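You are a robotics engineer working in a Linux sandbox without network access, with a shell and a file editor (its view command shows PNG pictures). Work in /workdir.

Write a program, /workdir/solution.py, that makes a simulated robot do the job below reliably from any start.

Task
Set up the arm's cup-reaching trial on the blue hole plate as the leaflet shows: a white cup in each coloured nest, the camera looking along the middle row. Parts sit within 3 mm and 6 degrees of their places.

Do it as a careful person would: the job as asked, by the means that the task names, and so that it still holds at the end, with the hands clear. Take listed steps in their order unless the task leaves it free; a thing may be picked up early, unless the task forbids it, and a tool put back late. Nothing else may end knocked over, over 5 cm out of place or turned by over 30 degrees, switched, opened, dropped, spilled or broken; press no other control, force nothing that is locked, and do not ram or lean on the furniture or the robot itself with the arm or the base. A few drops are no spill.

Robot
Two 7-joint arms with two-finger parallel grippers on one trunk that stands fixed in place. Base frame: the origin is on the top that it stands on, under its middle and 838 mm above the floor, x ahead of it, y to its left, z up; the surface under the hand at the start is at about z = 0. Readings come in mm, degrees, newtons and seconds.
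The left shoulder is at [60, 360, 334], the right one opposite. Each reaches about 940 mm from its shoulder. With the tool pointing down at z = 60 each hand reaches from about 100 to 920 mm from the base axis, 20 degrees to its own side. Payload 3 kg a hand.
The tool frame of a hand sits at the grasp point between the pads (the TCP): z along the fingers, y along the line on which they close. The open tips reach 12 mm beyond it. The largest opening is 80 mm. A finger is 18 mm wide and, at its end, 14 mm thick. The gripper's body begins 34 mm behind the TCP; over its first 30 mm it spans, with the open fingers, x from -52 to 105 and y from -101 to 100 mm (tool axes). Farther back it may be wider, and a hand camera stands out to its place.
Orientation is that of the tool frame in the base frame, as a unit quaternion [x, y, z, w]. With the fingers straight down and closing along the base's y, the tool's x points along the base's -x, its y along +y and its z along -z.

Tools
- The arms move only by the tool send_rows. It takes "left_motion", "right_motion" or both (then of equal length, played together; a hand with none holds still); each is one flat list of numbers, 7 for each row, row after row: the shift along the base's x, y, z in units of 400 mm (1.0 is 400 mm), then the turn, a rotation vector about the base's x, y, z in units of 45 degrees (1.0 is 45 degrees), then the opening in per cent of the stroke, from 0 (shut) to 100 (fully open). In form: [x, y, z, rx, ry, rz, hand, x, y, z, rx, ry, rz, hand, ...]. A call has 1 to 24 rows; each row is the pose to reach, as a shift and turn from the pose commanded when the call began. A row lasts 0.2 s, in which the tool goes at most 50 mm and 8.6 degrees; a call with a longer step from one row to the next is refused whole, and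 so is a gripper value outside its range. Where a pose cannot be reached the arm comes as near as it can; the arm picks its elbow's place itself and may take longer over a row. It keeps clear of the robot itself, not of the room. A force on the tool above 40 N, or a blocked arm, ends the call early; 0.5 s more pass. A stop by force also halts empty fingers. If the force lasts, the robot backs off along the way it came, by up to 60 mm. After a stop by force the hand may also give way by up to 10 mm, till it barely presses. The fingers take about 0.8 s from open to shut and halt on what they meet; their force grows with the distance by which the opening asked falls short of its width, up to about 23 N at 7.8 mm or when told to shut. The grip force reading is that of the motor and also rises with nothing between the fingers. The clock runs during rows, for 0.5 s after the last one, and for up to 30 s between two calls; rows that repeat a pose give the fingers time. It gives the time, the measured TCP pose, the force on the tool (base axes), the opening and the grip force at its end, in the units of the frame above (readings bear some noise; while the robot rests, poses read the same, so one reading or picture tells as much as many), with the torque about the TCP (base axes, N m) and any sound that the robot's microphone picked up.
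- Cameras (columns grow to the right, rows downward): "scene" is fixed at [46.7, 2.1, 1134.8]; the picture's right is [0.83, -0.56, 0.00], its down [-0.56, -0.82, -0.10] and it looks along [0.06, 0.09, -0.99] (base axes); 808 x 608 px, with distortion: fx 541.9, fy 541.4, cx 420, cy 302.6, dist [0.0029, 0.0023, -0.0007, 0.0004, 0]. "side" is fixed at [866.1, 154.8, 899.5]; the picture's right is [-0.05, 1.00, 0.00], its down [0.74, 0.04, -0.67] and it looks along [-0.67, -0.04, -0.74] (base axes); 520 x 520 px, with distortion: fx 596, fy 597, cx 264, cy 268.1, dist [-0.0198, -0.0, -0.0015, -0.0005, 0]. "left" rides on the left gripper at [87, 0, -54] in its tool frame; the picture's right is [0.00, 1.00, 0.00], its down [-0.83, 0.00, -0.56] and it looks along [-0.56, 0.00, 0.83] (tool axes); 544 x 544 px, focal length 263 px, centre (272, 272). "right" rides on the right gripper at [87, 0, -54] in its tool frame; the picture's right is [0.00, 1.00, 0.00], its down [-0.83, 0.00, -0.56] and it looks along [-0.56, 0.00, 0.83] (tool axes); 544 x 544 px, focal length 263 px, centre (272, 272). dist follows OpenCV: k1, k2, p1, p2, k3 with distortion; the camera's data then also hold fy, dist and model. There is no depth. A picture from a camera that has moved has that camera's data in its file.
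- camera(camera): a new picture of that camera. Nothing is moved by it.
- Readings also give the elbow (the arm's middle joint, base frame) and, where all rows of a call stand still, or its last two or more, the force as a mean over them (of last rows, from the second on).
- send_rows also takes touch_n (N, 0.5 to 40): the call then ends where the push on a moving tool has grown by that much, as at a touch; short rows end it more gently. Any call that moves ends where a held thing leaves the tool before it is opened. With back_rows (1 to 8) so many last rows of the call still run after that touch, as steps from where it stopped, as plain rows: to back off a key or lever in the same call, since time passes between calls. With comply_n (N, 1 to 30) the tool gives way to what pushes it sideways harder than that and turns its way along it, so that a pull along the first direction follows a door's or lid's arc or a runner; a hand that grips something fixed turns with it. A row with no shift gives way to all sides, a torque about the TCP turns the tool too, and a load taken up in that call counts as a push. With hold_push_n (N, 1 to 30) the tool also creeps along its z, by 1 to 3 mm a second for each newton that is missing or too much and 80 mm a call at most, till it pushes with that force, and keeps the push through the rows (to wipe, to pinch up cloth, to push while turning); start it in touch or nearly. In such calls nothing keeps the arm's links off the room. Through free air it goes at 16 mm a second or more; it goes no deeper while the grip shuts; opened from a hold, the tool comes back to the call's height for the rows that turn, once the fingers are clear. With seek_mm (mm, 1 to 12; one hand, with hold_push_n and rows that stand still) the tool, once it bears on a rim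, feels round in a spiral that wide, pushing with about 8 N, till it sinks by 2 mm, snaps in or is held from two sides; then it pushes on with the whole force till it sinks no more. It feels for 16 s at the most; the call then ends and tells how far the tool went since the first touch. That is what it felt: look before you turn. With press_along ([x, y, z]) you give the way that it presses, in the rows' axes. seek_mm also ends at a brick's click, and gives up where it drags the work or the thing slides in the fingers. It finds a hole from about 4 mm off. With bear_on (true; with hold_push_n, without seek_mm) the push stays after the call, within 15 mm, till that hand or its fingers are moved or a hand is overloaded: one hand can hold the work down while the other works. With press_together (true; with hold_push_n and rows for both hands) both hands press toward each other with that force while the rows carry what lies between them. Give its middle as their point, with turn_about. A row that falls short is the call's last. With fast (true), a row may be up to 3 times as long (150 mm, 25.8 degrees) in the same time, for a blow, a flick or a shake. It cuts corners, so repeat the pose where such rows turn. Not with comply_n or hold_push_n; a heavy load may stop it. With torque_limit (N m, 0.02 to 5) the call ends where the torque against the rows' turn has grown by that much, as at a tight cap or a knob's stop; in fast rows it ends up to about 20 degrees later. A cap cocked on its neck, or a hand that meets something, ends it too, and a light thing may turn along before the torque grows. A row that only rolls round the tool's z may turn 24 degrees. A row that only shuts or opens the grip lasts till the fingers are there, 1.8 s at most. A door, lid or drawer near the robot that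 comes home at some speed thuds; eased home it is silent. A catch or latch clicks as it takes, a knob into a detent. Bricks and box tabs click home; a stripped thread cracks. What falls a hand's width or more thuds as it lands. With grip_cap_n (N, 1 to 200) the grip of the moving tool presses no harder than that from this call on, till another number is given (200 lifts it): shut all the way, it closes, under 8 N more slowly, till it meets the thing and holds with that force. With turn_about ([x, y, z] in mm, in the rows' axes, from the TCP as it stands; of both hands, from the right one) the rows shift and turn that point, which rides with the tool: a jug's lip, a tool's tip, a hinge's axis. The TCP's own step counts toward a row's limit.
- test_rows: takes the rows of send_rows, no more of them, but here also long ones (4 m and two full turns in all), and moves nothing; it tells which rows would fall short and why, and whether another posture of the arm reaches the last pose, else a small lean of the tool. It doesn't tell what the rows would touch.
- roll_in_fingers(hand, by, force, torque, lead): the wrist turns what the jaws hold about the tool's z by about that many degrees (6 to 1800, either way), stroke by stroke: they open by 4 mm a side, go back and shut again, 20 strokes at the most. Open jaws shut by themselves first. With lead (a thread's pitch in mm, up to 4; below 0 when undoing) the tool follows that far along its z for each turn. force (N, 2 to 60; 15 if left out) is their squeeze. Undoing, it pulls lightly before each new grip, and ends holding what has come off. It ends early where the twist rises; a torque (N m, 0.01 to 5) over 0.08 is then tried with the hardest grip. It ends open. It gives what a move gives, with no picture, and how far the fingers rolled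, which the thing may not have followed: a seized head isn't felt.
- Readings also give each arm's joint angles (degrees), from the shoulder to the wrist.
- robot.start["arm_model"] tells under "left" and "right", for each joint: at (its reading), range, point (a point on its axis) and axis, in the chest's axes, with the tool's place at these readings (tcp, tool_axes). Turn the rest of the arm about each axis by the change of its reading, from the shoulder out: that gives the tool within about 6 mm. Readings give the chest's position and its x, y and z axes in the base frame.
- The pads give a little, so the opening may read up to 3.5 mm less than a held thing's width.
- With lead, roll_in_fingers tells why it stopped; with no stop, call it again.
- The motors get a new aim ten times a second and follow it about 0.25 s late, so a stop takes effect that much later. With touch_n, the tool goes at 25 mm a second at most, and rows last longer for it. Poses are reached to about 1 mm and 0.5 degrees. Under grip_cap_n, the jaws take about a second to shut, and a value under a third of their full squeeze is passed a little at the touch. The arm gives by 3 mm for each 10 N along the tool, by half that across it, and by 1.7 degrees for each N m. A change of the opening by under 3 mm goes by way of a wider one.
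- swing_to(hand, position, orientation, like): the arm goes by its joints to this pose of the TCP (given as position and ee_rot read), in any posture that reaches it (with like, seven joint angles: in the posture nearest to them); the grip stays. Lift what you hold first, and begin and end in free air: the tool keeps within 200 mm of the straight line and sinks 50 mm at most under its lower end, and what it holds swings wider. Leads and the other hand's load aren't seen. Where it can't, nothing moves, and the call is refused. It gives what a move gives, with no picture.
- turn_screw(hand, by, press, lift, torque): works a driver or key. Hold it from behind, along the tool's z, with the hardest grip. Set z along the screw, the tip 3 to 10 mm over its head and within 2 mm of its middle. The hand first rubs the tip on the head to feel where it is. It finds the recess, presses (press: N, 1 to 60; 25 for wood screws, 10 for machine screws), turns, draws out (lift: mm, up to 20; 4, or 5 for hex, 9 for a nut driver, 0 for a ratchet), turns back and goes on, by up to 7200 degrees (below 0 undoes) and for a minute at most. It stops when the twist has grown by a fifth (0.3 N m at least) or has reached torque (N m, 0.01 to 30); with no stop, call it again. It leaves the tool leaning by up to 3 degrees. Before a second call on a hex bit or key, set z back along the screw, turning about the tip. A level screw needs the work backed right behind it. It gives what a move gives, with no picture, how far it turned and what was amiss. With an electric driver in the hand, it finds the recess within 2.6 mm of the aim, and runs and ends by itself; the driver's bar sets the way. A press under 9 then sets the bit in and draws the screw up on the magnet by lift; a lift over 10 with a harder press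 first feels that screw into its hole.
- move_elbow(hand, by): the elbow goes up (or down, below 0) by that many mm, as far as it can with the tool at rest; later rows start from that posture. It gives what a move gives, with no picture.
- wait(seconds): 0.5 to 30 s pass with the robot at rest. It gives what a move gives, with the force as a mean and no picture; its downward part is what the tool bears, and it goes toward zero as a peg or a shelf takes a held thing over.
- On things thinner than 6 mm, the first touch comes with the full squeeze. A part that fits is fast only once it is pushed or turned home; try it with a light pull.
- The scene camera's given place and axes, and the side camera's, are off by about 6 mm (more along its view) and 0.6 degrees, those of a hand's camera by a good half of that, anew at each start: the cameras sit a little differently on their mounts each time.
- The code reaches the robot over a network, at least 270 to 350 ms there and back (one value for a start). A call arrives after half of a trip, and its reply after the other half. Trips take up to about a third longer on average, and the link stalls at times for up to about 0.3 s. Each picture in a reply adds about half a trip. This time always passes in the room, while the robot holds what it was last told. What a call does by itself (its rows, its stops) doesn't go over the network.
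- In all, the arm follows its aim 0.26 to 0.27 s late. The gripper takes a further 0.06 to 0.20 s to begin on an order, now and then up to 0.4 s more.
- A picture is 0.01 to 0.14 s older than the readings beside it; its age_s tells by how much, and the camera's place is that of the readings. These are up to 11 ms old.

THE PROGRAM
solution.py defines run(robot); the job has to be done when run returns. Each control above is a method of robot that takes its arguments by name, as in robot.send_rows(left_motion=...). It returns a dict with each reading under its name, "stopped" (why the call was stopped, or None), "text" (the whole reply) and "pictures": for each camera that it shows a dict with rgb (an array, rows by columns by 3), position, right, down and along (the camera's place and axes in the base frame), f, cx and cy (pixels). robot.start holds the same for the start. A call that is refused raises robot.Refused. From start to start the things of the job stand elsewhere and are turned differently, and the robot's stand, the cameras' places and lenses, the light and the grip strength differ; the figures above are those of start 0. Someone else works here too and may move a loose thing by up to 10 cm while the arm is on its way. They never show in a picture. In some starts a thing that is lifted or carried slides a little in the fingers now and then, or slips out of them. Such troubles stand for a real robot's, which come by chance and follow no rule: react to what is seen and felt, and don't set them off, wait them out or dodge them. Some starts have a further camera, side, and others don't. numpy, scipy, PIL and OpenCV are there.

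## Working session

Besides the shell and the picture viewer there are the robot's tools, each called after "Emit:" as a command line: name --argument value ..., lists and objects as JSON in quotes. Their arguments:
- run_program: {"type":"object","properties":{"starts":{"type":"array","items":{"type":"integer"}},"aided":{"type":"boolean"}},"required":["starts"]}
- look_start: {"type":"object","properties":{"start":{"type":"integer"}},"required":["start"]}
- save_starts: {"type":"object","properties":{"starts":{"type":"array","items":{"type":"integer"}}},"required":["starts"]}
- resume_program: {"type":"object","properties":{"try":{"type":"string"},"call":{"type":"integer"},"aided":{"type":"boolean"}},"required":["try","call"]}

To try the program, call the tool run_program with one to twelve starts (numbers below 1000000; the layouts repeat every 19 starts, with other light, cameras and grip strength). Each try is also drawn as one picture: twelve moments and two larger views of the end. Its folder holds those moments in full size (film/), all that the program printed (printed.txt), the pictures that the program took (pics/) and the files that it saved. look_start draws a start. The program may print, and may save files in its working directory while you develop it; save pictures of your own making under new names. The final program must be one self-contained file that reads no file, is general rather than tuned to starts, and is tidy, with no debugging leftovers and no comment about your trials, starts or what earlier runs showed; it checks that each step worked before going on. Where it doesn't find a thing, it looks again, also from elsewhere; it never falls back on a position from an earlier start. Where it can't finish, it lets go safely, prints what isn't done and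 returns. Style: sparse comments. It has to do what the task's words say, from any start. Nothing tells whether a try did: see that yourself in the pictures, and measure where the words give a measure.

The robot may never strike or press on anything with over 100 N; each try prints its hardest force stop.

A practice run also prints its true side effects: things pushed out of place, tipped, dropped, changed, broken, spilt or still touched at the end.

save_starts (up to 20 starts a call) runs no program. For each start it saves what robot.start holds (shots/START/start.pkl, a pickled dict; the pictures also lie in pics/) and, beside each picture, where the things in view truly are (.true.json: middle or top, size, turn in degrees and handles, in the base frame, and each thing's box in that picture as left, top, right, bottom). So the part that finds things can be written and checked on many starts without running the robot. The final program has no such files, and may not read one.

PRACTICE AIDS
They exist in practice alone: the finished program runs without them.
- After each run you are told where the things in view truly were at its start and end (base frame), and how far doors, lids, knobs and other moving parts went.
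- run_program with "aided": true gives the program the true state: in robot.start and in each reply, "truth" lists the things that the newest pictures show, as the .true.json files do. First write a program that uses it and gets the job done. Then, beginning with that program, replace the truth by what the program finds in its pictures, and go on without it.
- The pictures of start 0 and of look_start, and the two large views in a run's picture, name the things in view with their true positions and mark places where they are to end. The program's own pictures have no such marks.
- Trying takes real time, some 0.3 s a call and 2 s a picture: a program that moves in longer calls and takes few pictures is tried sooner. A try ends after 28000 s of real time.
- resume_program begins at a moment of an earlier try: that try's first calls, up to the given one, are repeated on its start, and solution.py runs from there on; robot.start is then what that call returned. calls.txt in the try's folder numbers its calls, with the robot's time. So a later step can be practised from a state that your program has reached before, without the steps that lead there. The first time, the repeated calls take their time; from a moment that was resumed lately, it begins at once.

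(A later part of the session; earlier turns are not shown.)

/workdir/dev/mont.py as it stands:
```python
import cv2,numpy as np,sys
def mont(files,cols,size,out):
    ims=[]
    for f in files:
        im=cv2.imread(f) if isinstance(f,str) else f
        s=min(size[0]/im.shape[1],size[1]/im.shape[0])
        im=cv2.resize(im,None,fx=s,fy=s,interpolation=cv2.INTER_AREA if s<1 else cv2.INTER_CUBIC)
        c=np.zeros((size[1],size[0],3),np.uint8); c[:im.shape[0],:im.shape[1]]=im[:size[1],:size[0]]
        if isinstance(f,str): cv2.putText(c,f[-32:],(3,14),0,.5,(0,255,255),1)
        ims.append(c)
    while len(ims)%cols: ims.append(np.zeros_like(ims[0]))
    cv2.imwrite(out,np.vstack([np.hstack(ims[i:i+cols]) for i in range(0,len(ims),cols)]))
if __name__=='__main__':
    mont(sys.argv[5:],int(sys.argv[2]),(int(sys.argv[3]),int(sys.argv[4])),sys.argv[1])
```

View /workdir/dev/m1.png

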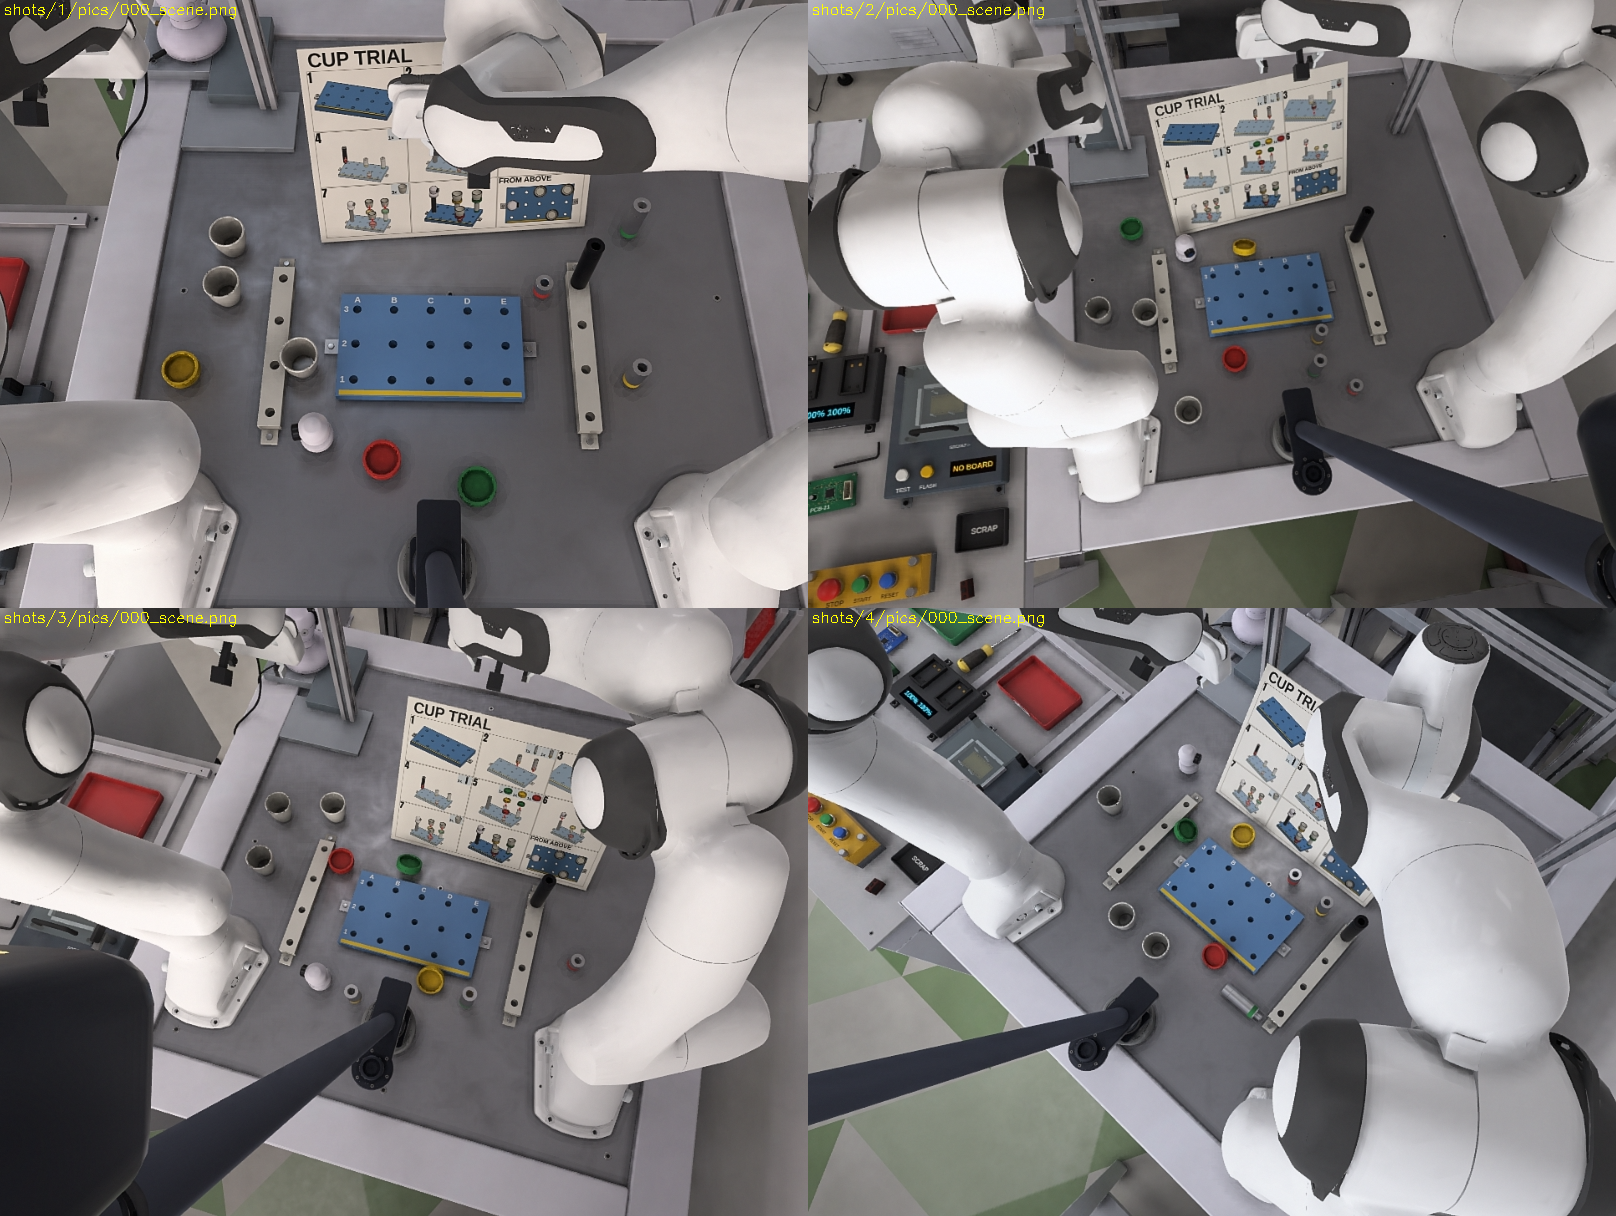

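View /workdir/dev/m2.png

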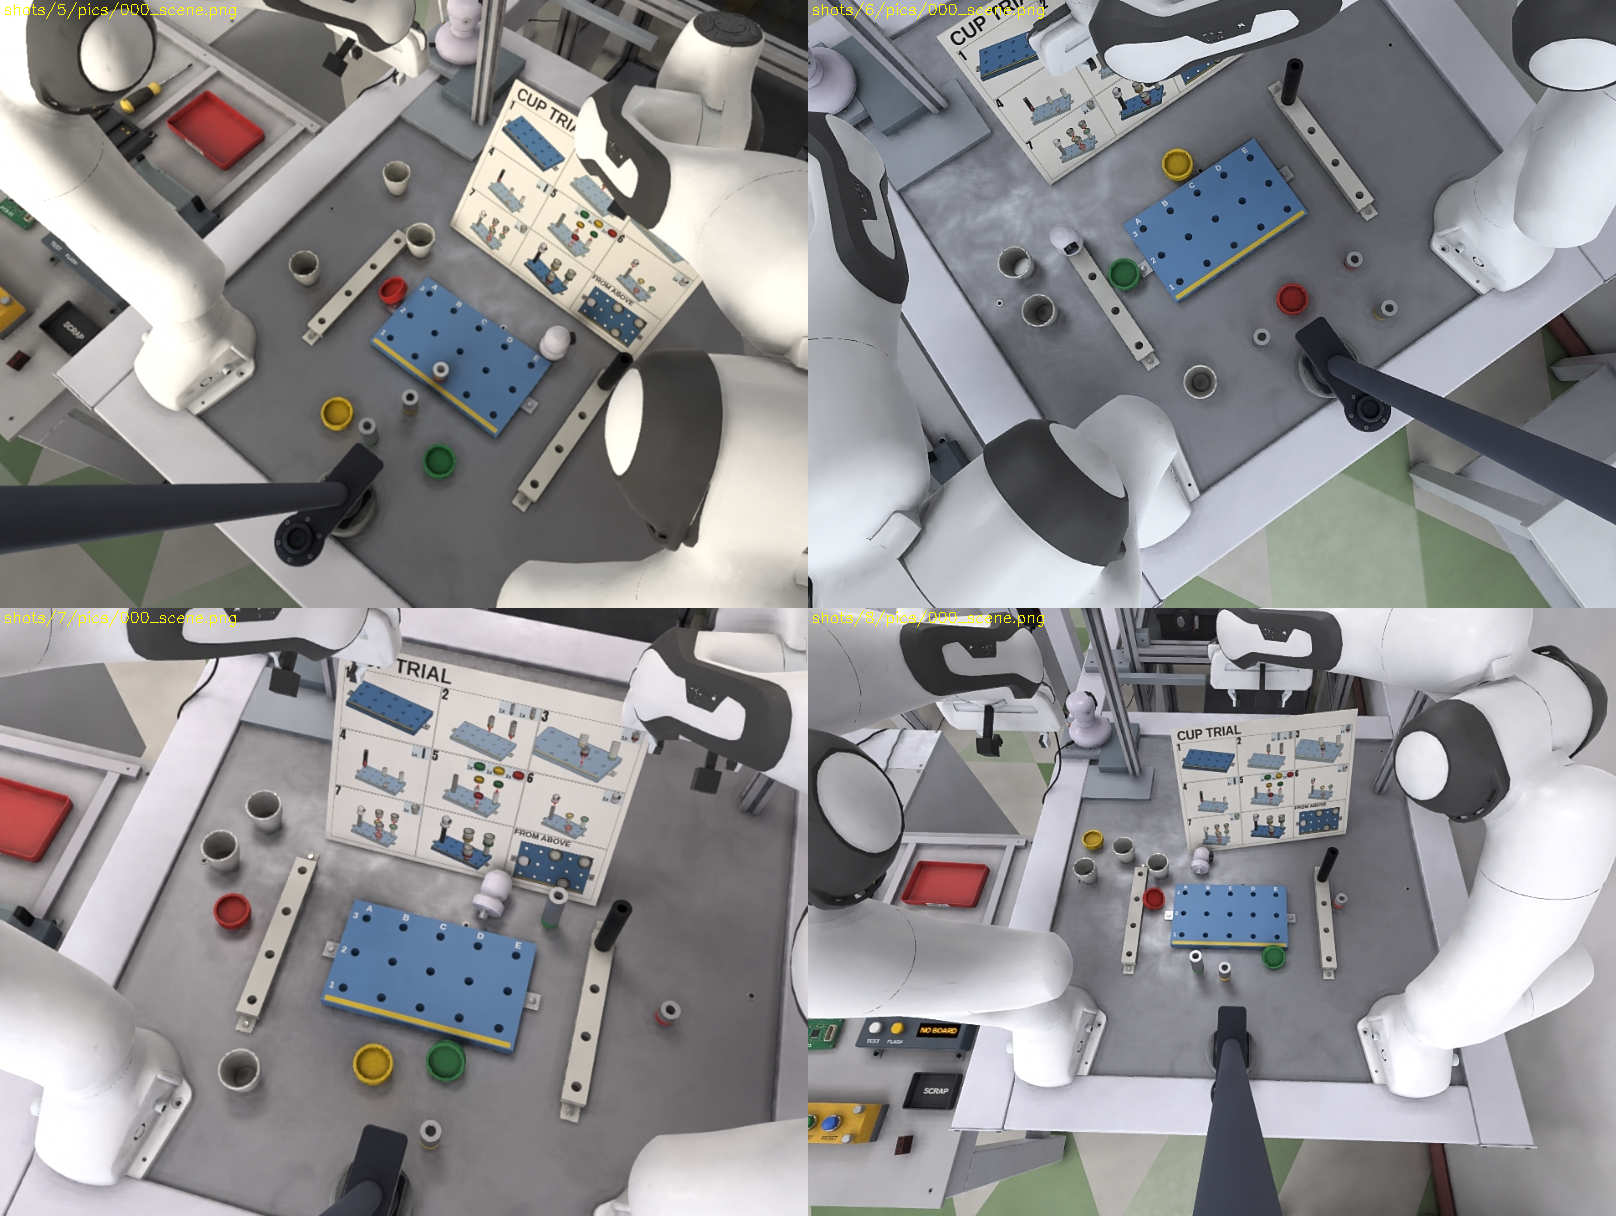

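View /workdir/dev/m3.png

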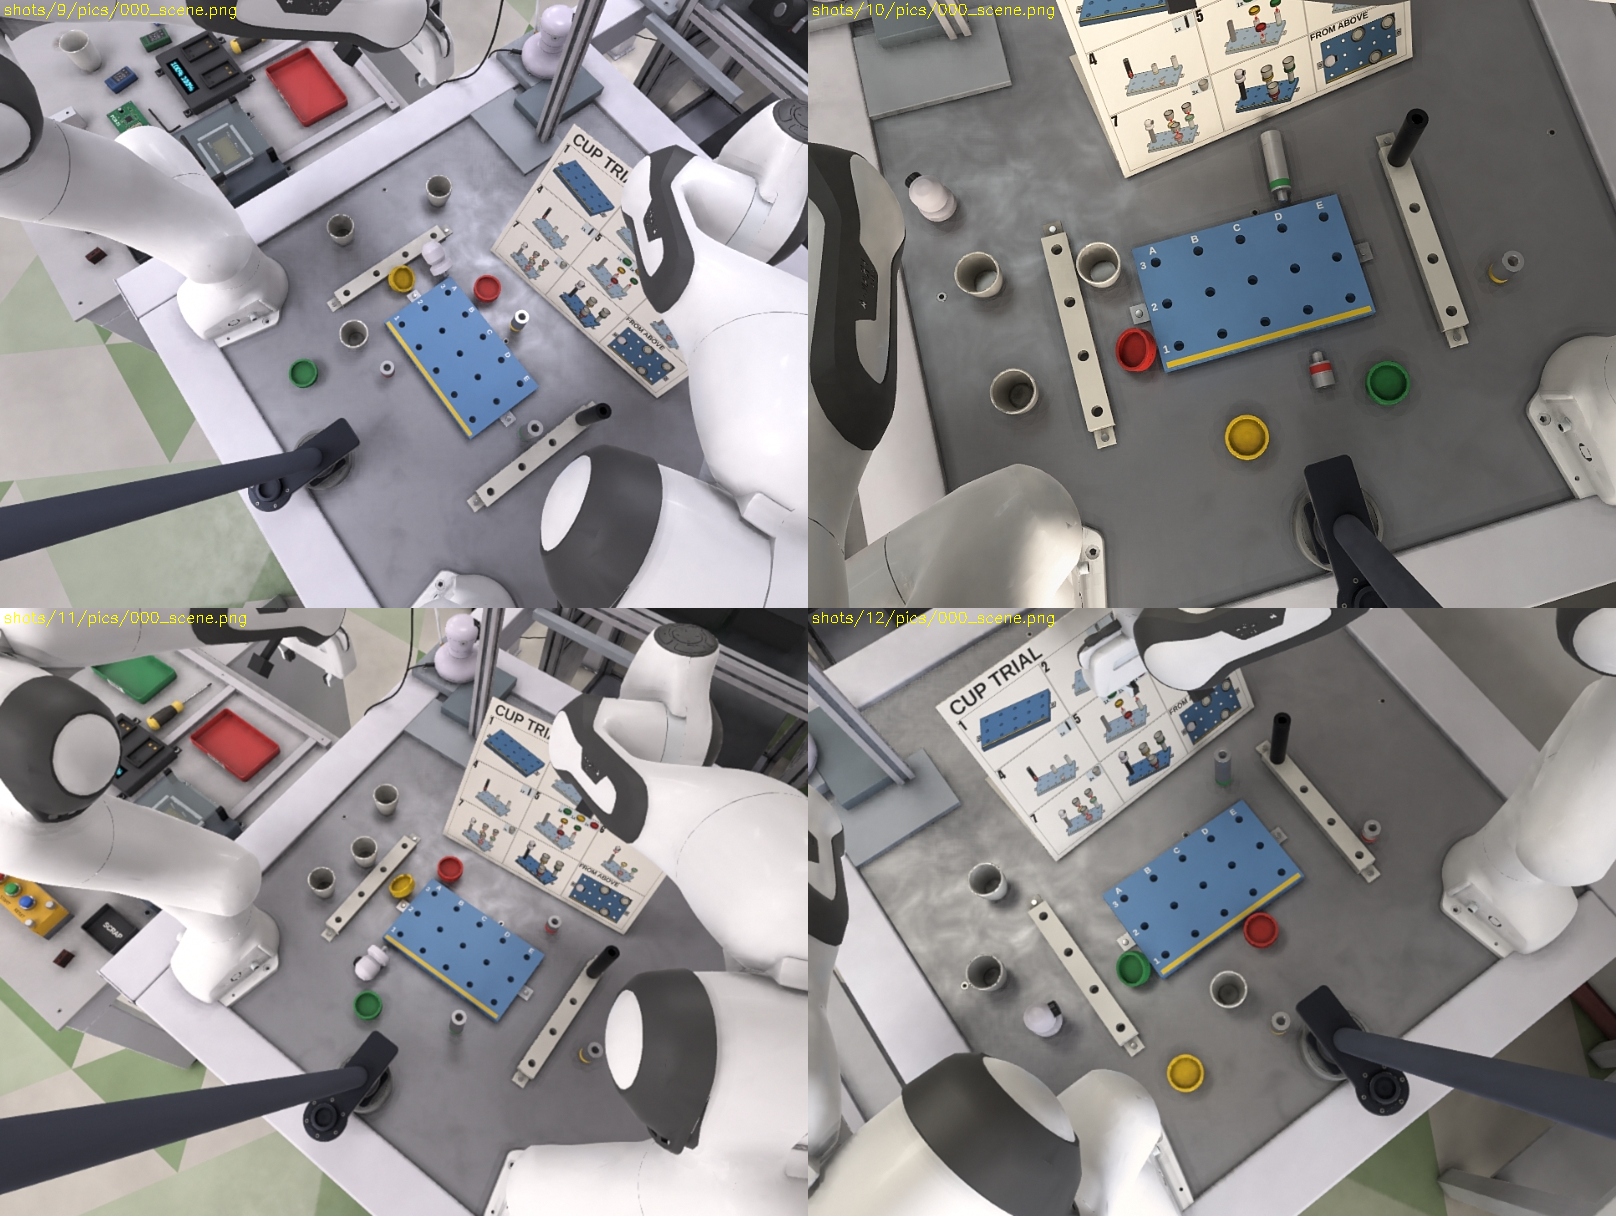

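Emit:
look_start --start 10

```text
time: 0.0
left_position: [375.9, 431.8, 275.3]
left_ee_rot: [0.0, 1.0, 0.0, 0.0]
left_contact_force: [-0.5, 0.1, 0.2]
left_ft_torque: [0.02, 0.0, 0.02]
left_width: 80.1
left_grip_force: 0.0
left_joint angles: [-17.5, -37.4, 4.8, 162.3, 3.6, 55.0, -15.7]
left_elbow: [-59.9, 318.5, 633.2]
right_position: [579.9, 38.5, 305.6]
right_ee_rot: [0.0, 1.0, 0.0, 0.0]
right_contact_force: [-1.0, -0.5, -0.2]
right_ft_torque: [0.01, -0.01, -0.01]
right_width: 79.7
right_grip_force: 0.0
right_joint angles: [33.5, 19.9, 4.6, 95.6, -1.7, 64.5, 38.6]
right_elbow: [211.8, -251.2, 603.2]
chest position: [0.1, -0.0, 333.9]
chest axes: [[1.0, -0.0002, 0.0], [0.0002, 1.0, 0.0], [0.0, 0.0, 1.0]]
pictures: runs/002_start10/pics/000_scene.png, runs/002_start10/pics/000_right.png, runs/002_start10/pics/000_left.png, runs/002_start10/pics/000_side.png
```

View /workdir/runs/002_start10/pics/000_scene.png

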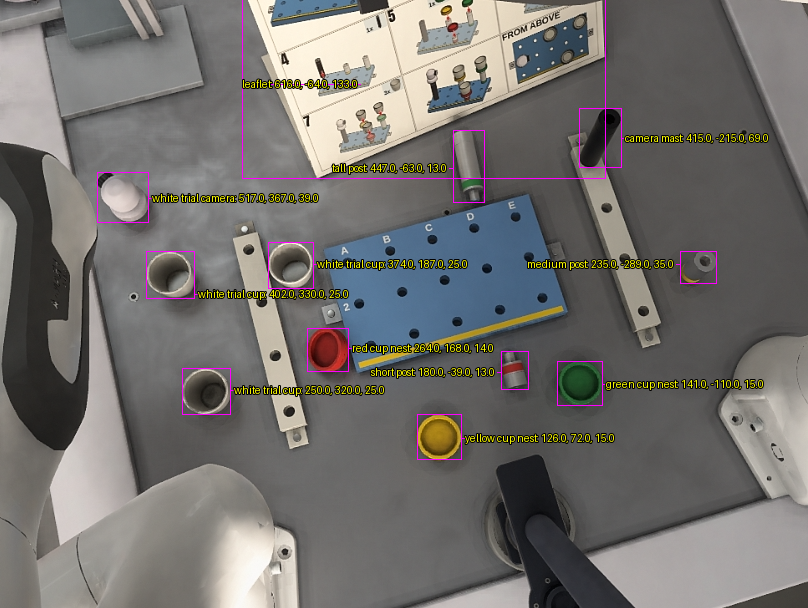

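```bash
cd /workdir; ls -R runs; python3 dev/mont.py dev/m1.png 3 544 544 shots/{1,2,3,4,5,6}/pics/000_right.png; cat shots/10/pics/000_right.true.json; python3 - <<'E'
import json,glob
names={}
for f in glob.glob('shots/*/pics/*.true.json'):
    for t in json.load(open(f))['things']:
        names.setdefault(t['name'],t)
for k,v in names.items(): print(k,v)
E
```

```text
runs:
002_start10

runs/002_start10:
pics

runs/002_start10/pics:
000_left.json
000_left.png
000_right.json
000_right.png
000_scene.json
000_scene.png
000_side.json
000_side.png
{"time_s": 0.0, "things": [{"name": "short post", "centre": [180.0, -39.0, 13.0], "size": [26.0, 26.0, 44.0], "yaw": 87.0, "tilt": 90, "foot_top_z": [-5.0, 31.0]}, {"name": "red cup nest", "centre": [264.0, 168.0, 14.0], "size": [52.0, 52.0, 29.0], "yaw": -158.0, "tilt": 34, "foot_top_z": [-18.0, 46.0]}, {"name": "white trial cup", "centre": [250.0, 320.0, 25.0], "size": [54.0, 52.0, 50.0], "yaw": -159.0, "tilt": 0, "foot_top_z": [0.0, 51.0]}, {"name": "medium post", "centre": [235.0, -289.0, 35.0], "size": [26.0, 26.0, 69.0], "yaw": -1.0, "tilt": 0, "foot_top_z": [0.0, 69.0]}, {"name": "yellow cup nest", "centre": [126.0, 72.0, 15.0], "size": [52.0, 52.0, 29.0], "yaw": -46.0, "tilt": 0, "foot_top_z": [0.0, 29.0]}, {"name": "white trial cup", "centre": [402.0, 330.0, 25.0], "size": [54.0, 52.0, 50.0], "yaw": 23.0, "tilt": 0, "foot_top_z": [0.0, 51.0]}, {"name": "tall post", "centre": [447.0, -63.0, 13.0], "size": [26.0, 26.0, 94.0], "yaw": -96.0, "tilt": 90, "foot_top_z": [-3.0, 28.0], "box": [151, 0, 187, 97]}, {"name": "green cup nest", "centre": [141.0, -110.0, 15.0], "size": [52.0, 52.0, 29.0], "yaw": 164.0, "tilt": 0, "foot_top_z": [0.0, 29.0]}, {"name": "white trial cup", "centre": [374.0, 187.0, 25.0], "size": [54.0, 52.0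, 50.0], "yaw": -63.0, "tilt": 0, "foot_top_z": [0.0, 51.0]}, {"name": "camera mast", "centre": [415.0, -215.0, 69.0], "size": [26.0, 26.0, 129.0], "yaw": -90.0, "tilt": 0, "foot_top_z": [4.0, 133.0], "box": [0, 0, 10, 11]}, {"name": "white trial camera", "centre": [517.0, 367.0, 39.0], "size": [46.0, 52.0, 77.0], "yaw": 123.0, "tilt": 0, "foot_top_z": [0.0, 77.0], "box": [539, 116, 544, 138]}, {"name": "leaflet", "centre": [616.0, -64.0, 133.0], "size": [420.0, 193.0, 265.0], "yaw": -81.0, "tilt": 0, "foot_top_z": [0.0, 265.0], "box": [0, 90, 456, 421]}, {"name": "tester lid clamp", "centre": [121.0, 632.0, -21.0], "handles": [[125.0, 632.0, -15.0]], "moves": "turns", "axis": [0.0, 0.0, 1.0], "pivot": [125.0, 632.0, -35.0], "now": 90.0, "shut_open": [0.0, 90.0]}]}short post {'name': 'short post', 'centre': [210.0, -310.0, 22.0], 'size': [26.0, 26.0, 44.0], 'yaw': 83.0, 'tilt': 0, 'foot_top_z': [0.0, 44.0], 'box': [111, 443, 134, 472]}
red cup nest {'name': 'red cup nest', 'centre': [297.0, 191.0, 15.0], 'size': [52.0, 52.0, 29.0], 'yaw': 117.0, 'tilt': 0, 'foot_top_z': [0.0, 29.0], 'box': [330, 227, 361, 255]}
white trial cup {'name': 'white trial cup', 'centre': [377.0, 353.0, 25.0], 'size': [54.0, 52.0, 50.0], 'yaw': 75.0, 'tilt': 0, 'foot_top_z': [0.0, 51.0], 'box': [409, 178, 441, 214]}
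medium post {'name': 'medium post', 'centre': [38.0, 80.0, 35.0], 'size': [26.0, 26.0, 69.0], 'yaw': -67.0, 'tilt': 0, 'foot_top_z': [0.0, 69.0], 'box': [173, 202, 191, 236]}
yellow cup nest {'name': 'yellow cup nest', 'centre': [110.0, -52.0, 14.0], 'size': [52.0, 52.0, 29.0], 'yaw': -174.0, 'tilt': 34, 'foot_top_z': [-15.0, 43.0], 'box': [155, 281, 189, 308]}
tall post {'name': 'tall post', 'centre': [85.0, -127.0, 47.0], 'size': [26.0, 26.0, 94.0], 'yaw': 16.0, 'tilt': 0, 'foot_top_z': [0.0, 94.0], 'box': [116, 286, 142, 332]}
green cup nest {'name': 'green cup nest', 'centre': [323.0, 54.0, 14.0], 'size': [52.0, 52.0, 29.0], 'yaw': 92.0, 'tilt': 34, 'foot_top_z': [-15.0, 43.0], 'box': [308, 287, 342, 321]}
camera mast {'name': 'camera mast', 'centre': [315.0, -215.0, 69.0], 'size': [26.0, 26.0, 129.0], 'yaw': -90.0, 'tilt': 0, 'foot_top_z': [4.0, 133.0], 'box': [214, 390, 238, 449]}
white trial camera {'name': 'white trial camera', 'centre': [52.0, 157.0, 39.0], 'size': [46.0, 52.0, 77.0], 'yaw': 178.0, 'tilt': 0, 'foot_top_z': [0.0, 77.0], 'box': [200, 175, 226, 214]}
leaflet {'name': 'leaflet', 'centre': [473.0, -102.0, 133.0], 'size': [420.0, 193.0, 265.0], 'yaw': -91.0, 'tilt': 0, 'foot_top_z': [0.0, 265.0], 'box': [227, 229, 501, 538]}
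cell camera head {'name': 'cell camera head', 'centre': [777.0, 431.0, 123.0], 'handles': [[777.0, 431.0, 142.0]], 'moves': 'turns', 'axis': [0.0, 0.0, 1.0], 'pivot': [777.0, 431.0, 84.0], 'now': 0.0, 'shut_open': [-90.0, 90.0]}
cell camera lens {'name': 'cell camera lens', 'centre': [798.0, 406.0, 132.0], 'handles': [[800.0, 403.0, 132.0]], 'moves': 'turns', 'axis': [-0.77, -0.64, 0.0], 'pivot': [777.0, 431.0, 132.0], 'now': -0.1, 'shut_open': [-15.0, 60.0]}
cell camera {'name': 'cell camera', 'centre': [776.0, 451.0, 87.0], 'size': [161.0, 122.0, 106.0], 'yaw': -90.0, 'tilt': 0, 'foot_top_z': [34.0, 140.0]}
camera lead {'name': 'camera lead', 'centre': [702.0, 521.0, 19.0], 'corners': [[719.0, 489.0, 48.0], [697.0, 538.0, -27.0], [697.0, 538.0, -27.0], [719.0, 489.0, 48.0]], 'top_z': 48.0}
tester lid clamp {'name': 'tester lid clamp', 'centre': [121.0, 632.0, -21.0], 'handles': [[125.0, 632.0, -15.0]], 'moves': 'turns', 'axis': [0.0, 0.0, 1.0], 'pivot': [125.0, 632.0, -35.0], 'now': 90.0, 'shut_open': [0.0, 90.0], 'box': [242, 40, 266, 57]}
```

View /workdir/dev/m1.png

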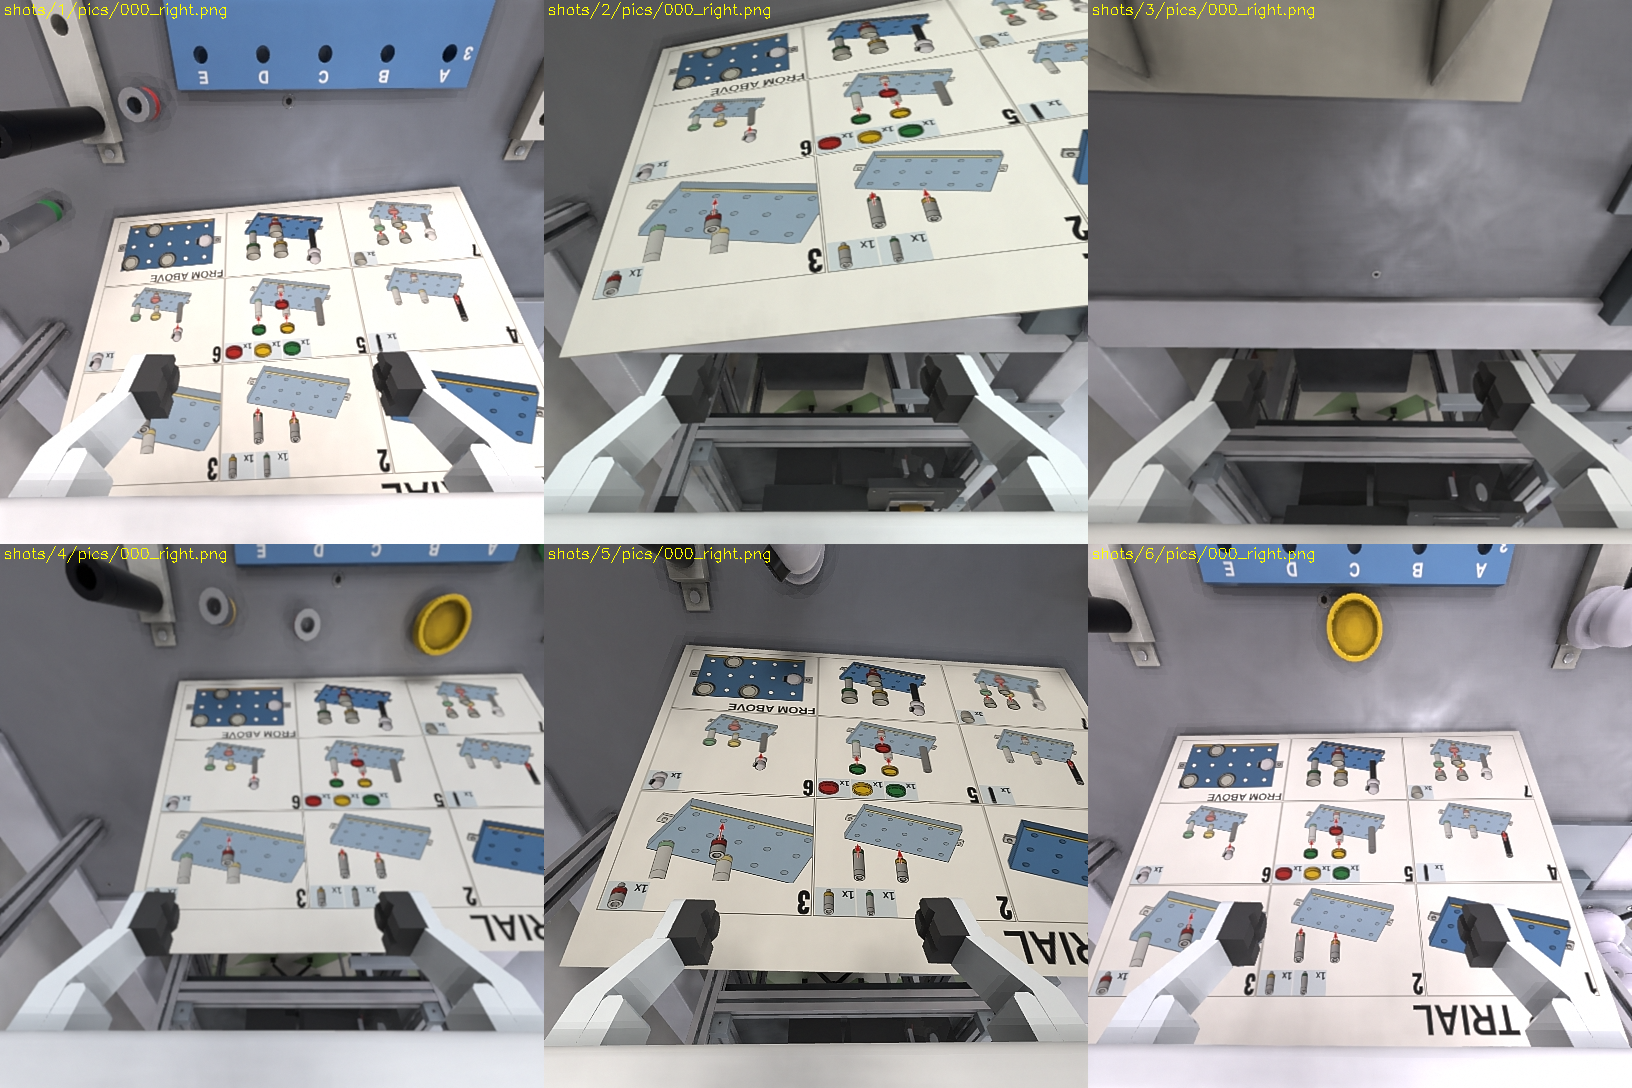

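```bash
cd /workdir; cat > solution.py <<'E'
import time, pickle
import numpy as np
from scipy.spatial.transform import Rotation as Rot

def run(robot):
    st = {'r': robot.start}
    log = []
    def pose(h):
        r = st['r']
        return np.array(r[h+'_position'], float), Rot.from_quat(r[h+'_ee_rot'])
    def go(h, p, R, g=100):
        p0, R0 = pose(h)
        d = np.array(p) - p0; rv = (R*R0.inv()).as_rotvec()
        n = int(max(1, np.ceil(np.linalg.norm(d)/40), np.ceil(np.degrees(np.linalg.norm(rv))/8)))
        rows = []
        for i in range(1, n+1):
            rows += list(d*i/n/400) + list(np.degrees(rv)*i/n/45) + [g]
        t = time.time()
        r = robot.send_rows(**{h+'_motion': [float(x) for x in rows]})
        print('move', h, p, 'real', round(time.time()-t, 2), 'pics', list(r['pictures']), r['stopped'], r[h+'_position'], r['time'])
        st['r'] = r
        return r
    def snap(c):
        t = time.time()
        r = robot.camera(camera=c)
        print('snap', c, round(time.time()-t, 2), list(r))
        return r
    D = Rot.from_quat([0, 1, 0, 0])
    def ori(yaw=0, pitch=0):
        return Rot.from_euler('z', yaw, degrees=True)*Rot.from_euler('y', -pitch, degrees=True)*D
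    print([a for a in dir(robot) if not a.startswith('_')])
    r = go('right', [643, -75, 380], D)
    print(r['text']); print({k: v for k, v in r.items() if k not in ('pictures', 'text')})
    r = go('right', [450, 0, 380], ori(7, 10))
    r = go('right', [450, 0, 260], ori(7, 15))
    r = snap('right'); print(r['text'])
    r = go('right', [490, 100, 170], ori(7, 20)); snap('right')
    r = go('right', [505, -70, 190], ori(7, 20)); snap('right')
    r = go('right', [480, 0, 260], ori(7, 20))
    r = go('right', [330, 0, 260], ori(0, 0)); snap('right')
    r = robot.test_rows(right_motion=[0, 0, -1, 0, 0, 0, 100, 2, 0, 0, 0, 0, 0, 100]); print(r)
    r = robot.wait(seconds=0.5); print(r['text'])
E
```

```text
(no output)
```

Emit:
run_program --starts '[0]' --aided true

```text
start 0: the program ran to its end; ended at 16 s after 13 calls; force stops 0; side effects: none; picture: runs/003_start0/film.png
truly, at the start (base frame, mm): short post middle [416.0, 66.0, 22.0], turned -50.0 degrees; red cup nest middle [298.0, 400.0, 15.0], turned 6.0 degrees; white trial cup middle [138.0, 195.0, 25.0], turned 92.0 degrees; medium post middle [176.0, -25.0, 13.0], turned -91.0 degrees; yellow cup nest middle [406.0, -42.0, 14.0], turned -82.0 degrees; white trial cup middle [452.0, 385.0, 25.0], turned 59.0 degrees; tall post middle [21.0, -126.0, 47.0], turned 143.0 degrees; green cup nest middle [100.0, 11.0, 15.0], turned 111.0 degrees; white trial cup middle [437.0, 149.0, 25.0], turned -3.0 degrees; camera mast middle [415.0, -165.0, 69.0], turned -90.0 degrees; white trial camera middle [337.0, 221.0, 39.0], turned -121.0 degrees; leaflet middle [613.0, 21.0, 133.0], turned -83.0 degrees
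truly, at the end (base frame, mm): short post middle [416.0, 66.0, 22.0], turned -50.0 degrees; red cup nest middle [298.0, 400.0, 15.0], turned 6.0 degrees; white trial cup middle [138.0, 195.0, 25.0], turned 92.0 degrees; medium post middle [176.0, -25.0, 13.0], turned -91.0 degrees; yellow cup nest middle [406.0, -42.0, 14.0], turned -82.0 degrees; white trial cup middle [452.0, 385.0, 25.0], turned 59.0 degrees; tall post middle [21.0, -126.0, 47.0], turned 143.0 degrees; green cup nest middle [100.0, 11.0, 15.0], turned 111.0 degrees; white trial cup middle [437.0, 149.0, 25.0], turned -3.0 degrees; camera mast middle [415.0, -165.0, 69.0], turned -90.0 degrees; white trial camera middle [337.0, 221.0, 39.0], turned -121.0 degrees; leaflet middle [613.0, 21.0, 133.0], turned -83.0 degrees
clear posture reaches the last pose from here)', 'truth': [{'name': 'short post', 'centre': [416.0, 66.0, 22.0], 'size': [26.0, 26.0, 44.0], 'yaw': -50.0, 'tilt': 0, 'foot_top_z': [0.0, 44.0]}, {'name': 'red cup nest', 'centre': [298.0, 400.0, 15.0], 'size': [52.0, 52.0, 29.0], 'yaw': 6.0, 'tilt': 0, 'foot_top_z': [0.0, 29.0]}, {'name': 'white trial cup', 'centre': [138.0, 195.0, 25.0], 'size': [54.0, 52.0, 50.0], 'yaw': 92.0, 'tilt': 0, 'foot_top_z': [0.0, 51.0]}, {'name': 'medium post', 'centre': [176.0, -25.0, 13.0], 'size': [26.0, 26.0, 69.0], 'yaw': -91.0, 'tilt': 90, 'foot_top_z': [-3.0, 29.0]}, {'name': 'yellow cup nest', 'centre': [406.0, -42.0, 14.0], 'size': [52.0, 52.0, 29.0], 'yaw': -82.0, 'tilt': 34, 'foot_top_z': [-15.0, 43.0]}, {'name': 'white trial cup', 'centre': [452.0, 385.0, 25.0], 'size': [54.0, 52.0, 50.0], 'yaw': 59.0, 'tilt': 0, 'foot_top_z': [0.0, 51.0]}, {'name': 'tall post', 'centre': [21.0, -126.0, 47.0], 'size': [26.0, 26.0, 94.0], 'yaw': 143.0, 'tilt':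 0, 'foot_top_z': [0.0, 94.0]}, {'name': 'green cup nest', 'centre': [100.0, 11.0, 15.0], 'size': [52.0, 52.0, 29.0], 'yaw': 111.0, 'tilt': 0, 'foot_top_z': [0.0, 29.0]}, {'name': 'white trial cup', 'centre': [437.0, 149.0, 25.0], 'size': [54.0, 52.0, 50.0], 'yaw': -3.0, 'tilt': 0, 'foot_top_z': [0.0, 51.0]}, {'name': 'camera mast', 'centre': [415.0, -165.0, 69.0], 'size': [26.0, 26.0, 129.0], 'yaw': -90.0, 'tilt': 0, 'foot_top_z': [4.0, 133.0]}, {'name': 'white trial camera', 'centre': [337.0, 221.0, 39.0], 'size': [46.0, 52.0, 77.0], 'yaw': -121.0, 'tilt': 0, 'foot_top_z': [0.0, 77.0]}, {'name': 'leaflet', 'centre': [613.0, 21.0, 133.0], 'size': [420.0, 193.0, 265.0], 'yaw': -83.0, 'tilt': 0, 'foot_top_z': [0.0, 265.0]}], 'pictures': {}}
time: 15.5
left_position: [433.0, 354.7, 335.0]
left_ee_rot: [0.0, 1.0, 0.0, 0.0]
left_contact_force: [0.0, -0.8, -0.5]
left_mean force: [-0.08, -0.43, 0.2]
left_ft_torque: [0.0, -0.01, 0.01]
left_width: 79.9
left_grip_force: 0.1
left_joint angles: [1.1, -31.3, -0.3, 148.9, -0.2, 62.4, 0.9]
left_elbow: [-29.4, 361.9, 646.4]
right_position: [330.0, 1.3, 260.0]
right_ee_rot: [-0.002, 1.0, 0.001, 0.0]
right_contact_force: [0.7, 1.3, -0.3]
right_mean force: [0.05, 0.07, -0.21]
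right_ft_torque: [0.02, -0.02, -0.01]
right_width: 80.0
right_grip_force: 0.0
right_joint angles: [33.3, -11.7, 19.8, 142.6, 5.3, 48.5, 49.1]
right_elbow: [53.9, -330.8, 660.7]
chest position: [0.0, -0.1, 334.1]
chest axes: [[1.0, 0.0, 0.0], [0.0, 1.0, 0.0], [0.0, 0.0, 1.0]]
```

```bash
cd /workdir; ls -R runs/003_start0; cut -c1-700 runs/003_start0/printed.txt | head -60; cat runs/003_start0/calls.txt | cut -c1-200
```

```text
runs/003_start0:
calls.txt
film
film.png
pics
printed.txt
solution.py

runs/003_start0/film:
00_0s.png
01_0s.png
02_5s.png
03_5s.png
04_5s.png
05_5s.png
06_12s.png
07_12s.png
08_12s.png
09_12s.png
10_16s.png
11_16s.png

runs/003_start0/pics:
000_left.json
000_left.png
000_right.json
000_right.png
000_scene.json
000_scene.png
000_side.json
000_side.png
005_right.json
005_right.png
007_right.json
007_right.png
009_right.json
009_right.png
013_right.json
013_right.png
['Refused', 'start']
move right [643, -75, 380] real 0.71 pics [] None [642.7, -75.0, 382.4] 1.4
time: 1.4
left_position: [433.1, 354.6, 335.1]
left_ee_rot: [0.0, 1.0, 0.0, 0.0]
left_contact_force: [-0.3, 0.9, -0.5]
left_ft_torque: [0.0, 0.0, 0.01]
left_width: 79.9
left_grip_force: 0.1
left_joint angles: [1.1, -31.2, -0.3, 148.9, -0.2, 62.4, 0.9]
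left_elbow: [-29.4, 361.9, 646.4]
right_position: [642.7, -75.0, 382.4]
right_ee_rot: [0.0, 1.0, 0.0, 0.0]
right_contact_force: [0.2, -0.8, -0.6]
right_ft_torque: [0.01, 0.03, 0.03]
right_width: 80.0
right_grip_force: 0.2
right_joint angles: [20.9, 16.5, 6.0, 89.3, -1.8, 74.3, 27.2]
right_elbow: [215.2, -291.7, 617.3]
right joints allow a turn about the tool's z of: [90.0, -240.0]
chest position: [0.0, -0.1, 334.1]
chest axes: [[1.0, 0.0, 0.0], [0.0, 1.0, 0.0], [0.0, 0.0, 1.0]]
{'stopped': None, 'time': 1.4, 'left_position': [433.1, 354.6, 335.1], 'left_ee_rot': [0.0, 1.0, 0.0, 0.0], 'left_contact_force': [-0.3, 0.9, -0.5], 'left_ft_torque': [0.0, 0.0, 0.01], 'left_width': 79.9, 'left_grip_force': 0.1, 'left_joint angles': [1.1, -31.2, -0.3, 148.9, -0.2, 62.4, 0.9], 'left_elbow': [-29.4, 361.9, 646.4], 'right_position': [642.7, -75.0, 382.4], 'right_ee_rot': [0.0, 1.0, 0.0, 0.0], 'right_contact_force': [0.2, -0.8, -0.6], 'right_ft_torque': [0.01, 0.03, 0.03], 'right_width': 80.0, 'right_grip_force': 0.2, 'right_joint angles': [20.9, 16.5, 6.0, 89.3, -1.8, 74.3, 27.2], 'right_elbow': [215.2, -291.7, 617.3], "right joints allow a turn about the tool's z of": [90.0, -
move right [450, 0, 380] real 0.96 pics [] None [453.3, 1.0, 380.6] 3.5
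move right [450, 0, 260] real 0.79 pics [] None [446.6, -1.0, 256.6] 5.1
snap right 1.76 ['stopped', 'text', 'taken', 'truth', 'pictures']
taken
move right [490, 100, 170] real 0.96 pics [] None [490.6, 101.2, 171.4] 7.2
snap right 1.17 ['stopped', 'text', 'taken', 'truth', 'pictures']
move right [505, -70, 190] real 0.92 pics [] None [503.4, -71.8, 187.7] 9.5
snap right 1.12 ['stopped', 'text', 'taken', 'truth', 'pictures']
move right [480, 0, 260] real 0.89 pics [] None [479.7, 2.3, 260.3] 11.7
move right [330, 0, 260] real 1.39 pics [] None [329.7, 1.3, 260.2] 13.3
snap right 1.33 ['stopped', 'text', 'taken', 'truth', 'pictures']
{'stopped': None, 'text': 'right hand would fall short: row 2 (row 2: the arm is stretched; short by 392.0 mm and 0.0 degrees; no clear posture reaches the last pose from here)', 'right hand would fall short': 'row 2 (row 2: the arm is stretched; short by 392.0 mm and 0.0 degrees; no clear posture reaches the last pose from here)', 'truth': [{'name': 'short post', 'centre': [416.0, 66.0, 22.0], 'size': [26.0, 26.0, 44.0], 'yaw': -50.0, 'tilt': 0, 'foot_top_z': [0.0, 44.0]}, {'name': 'red cup nest', 'centre': [298.0, 400.0, 15.0], 'size': [52.0, 52.0, 29.0], 'yaw': 6.0, 'tilt': 0, 'foot_top_z': [0.0, 29.0]}, {'name': 'white trial cup', 'centre': [138.0, 195.0, 25.0], 'size': [54.0, 52.0, 50.0
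time: 15.5
left_position: [433.0, 354.7, 335.0]
left_ee_rot: [0.0, 1.0, 0.0, 0.0]
left_contact_force: [0.0, -0.8, -0.5]
left_mean force: [-0.08, -0.43, 0.2]
left_ft_torque: [0.0, -0.01, 0.01]
left_width: 79.9
left_grip_force: 0.1
left_joint angles: [1.1, -31.3, -0.3, 148.9, -0.2, 62.4, 0.9]
left_elbow: [-29.4, 361.9, 646.4]
right_position: [330.0, 1.3, 260.0]
right_ee_rot: [-0.002, 1.0, 0.001, 0.0]
right_contact_force: [0.7, 1.3, -0.3]
right_mean force: [0.05, 0.07, -0.21]
right_ft_torque: [0.02, -0.02, -0.01]
right_width: 80.0
right_grip_force: 0.0
right_joint angles: [33.3, -11.7, 19.8, 142.6, 5.3, 48.5, 49.1]
right_elbow: [53.9, -330.8, 660.7]
chest position: [0.0, -0.1, 334.1]
chest axes: [[1.0, 0.0, 0.0], [0.0, 1.0, 0.0], [0.0, 0.0, 1.0]]
1 1.4 s send_rows
2 3.5 s send_rows
3 5.1 s send_rows
4 5.4 s camera
5 7.2 s send_rows
6 7.5 s camera
7 9.5 s send_rows
8 9.9 s camera
9 11.7 s send_rows
10 13.3 s send_rows
11 13.7 s camera
12 14.1 s test_rows
13 15.5 s wait
```

```bash
cd /workdir; python3 - <<'E'
import cv2,sys
sys.path.insert(0,'dev')
from mont import mont
ims=[cv2.imread(f'runs/003_start0/pics/{n}_right.png')[::-1,::-1].copy() for n in ('005','007','009','013')]
mont(ims,2,(816,816),'dev/m1.png')
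E
```

```text
(no output)
```

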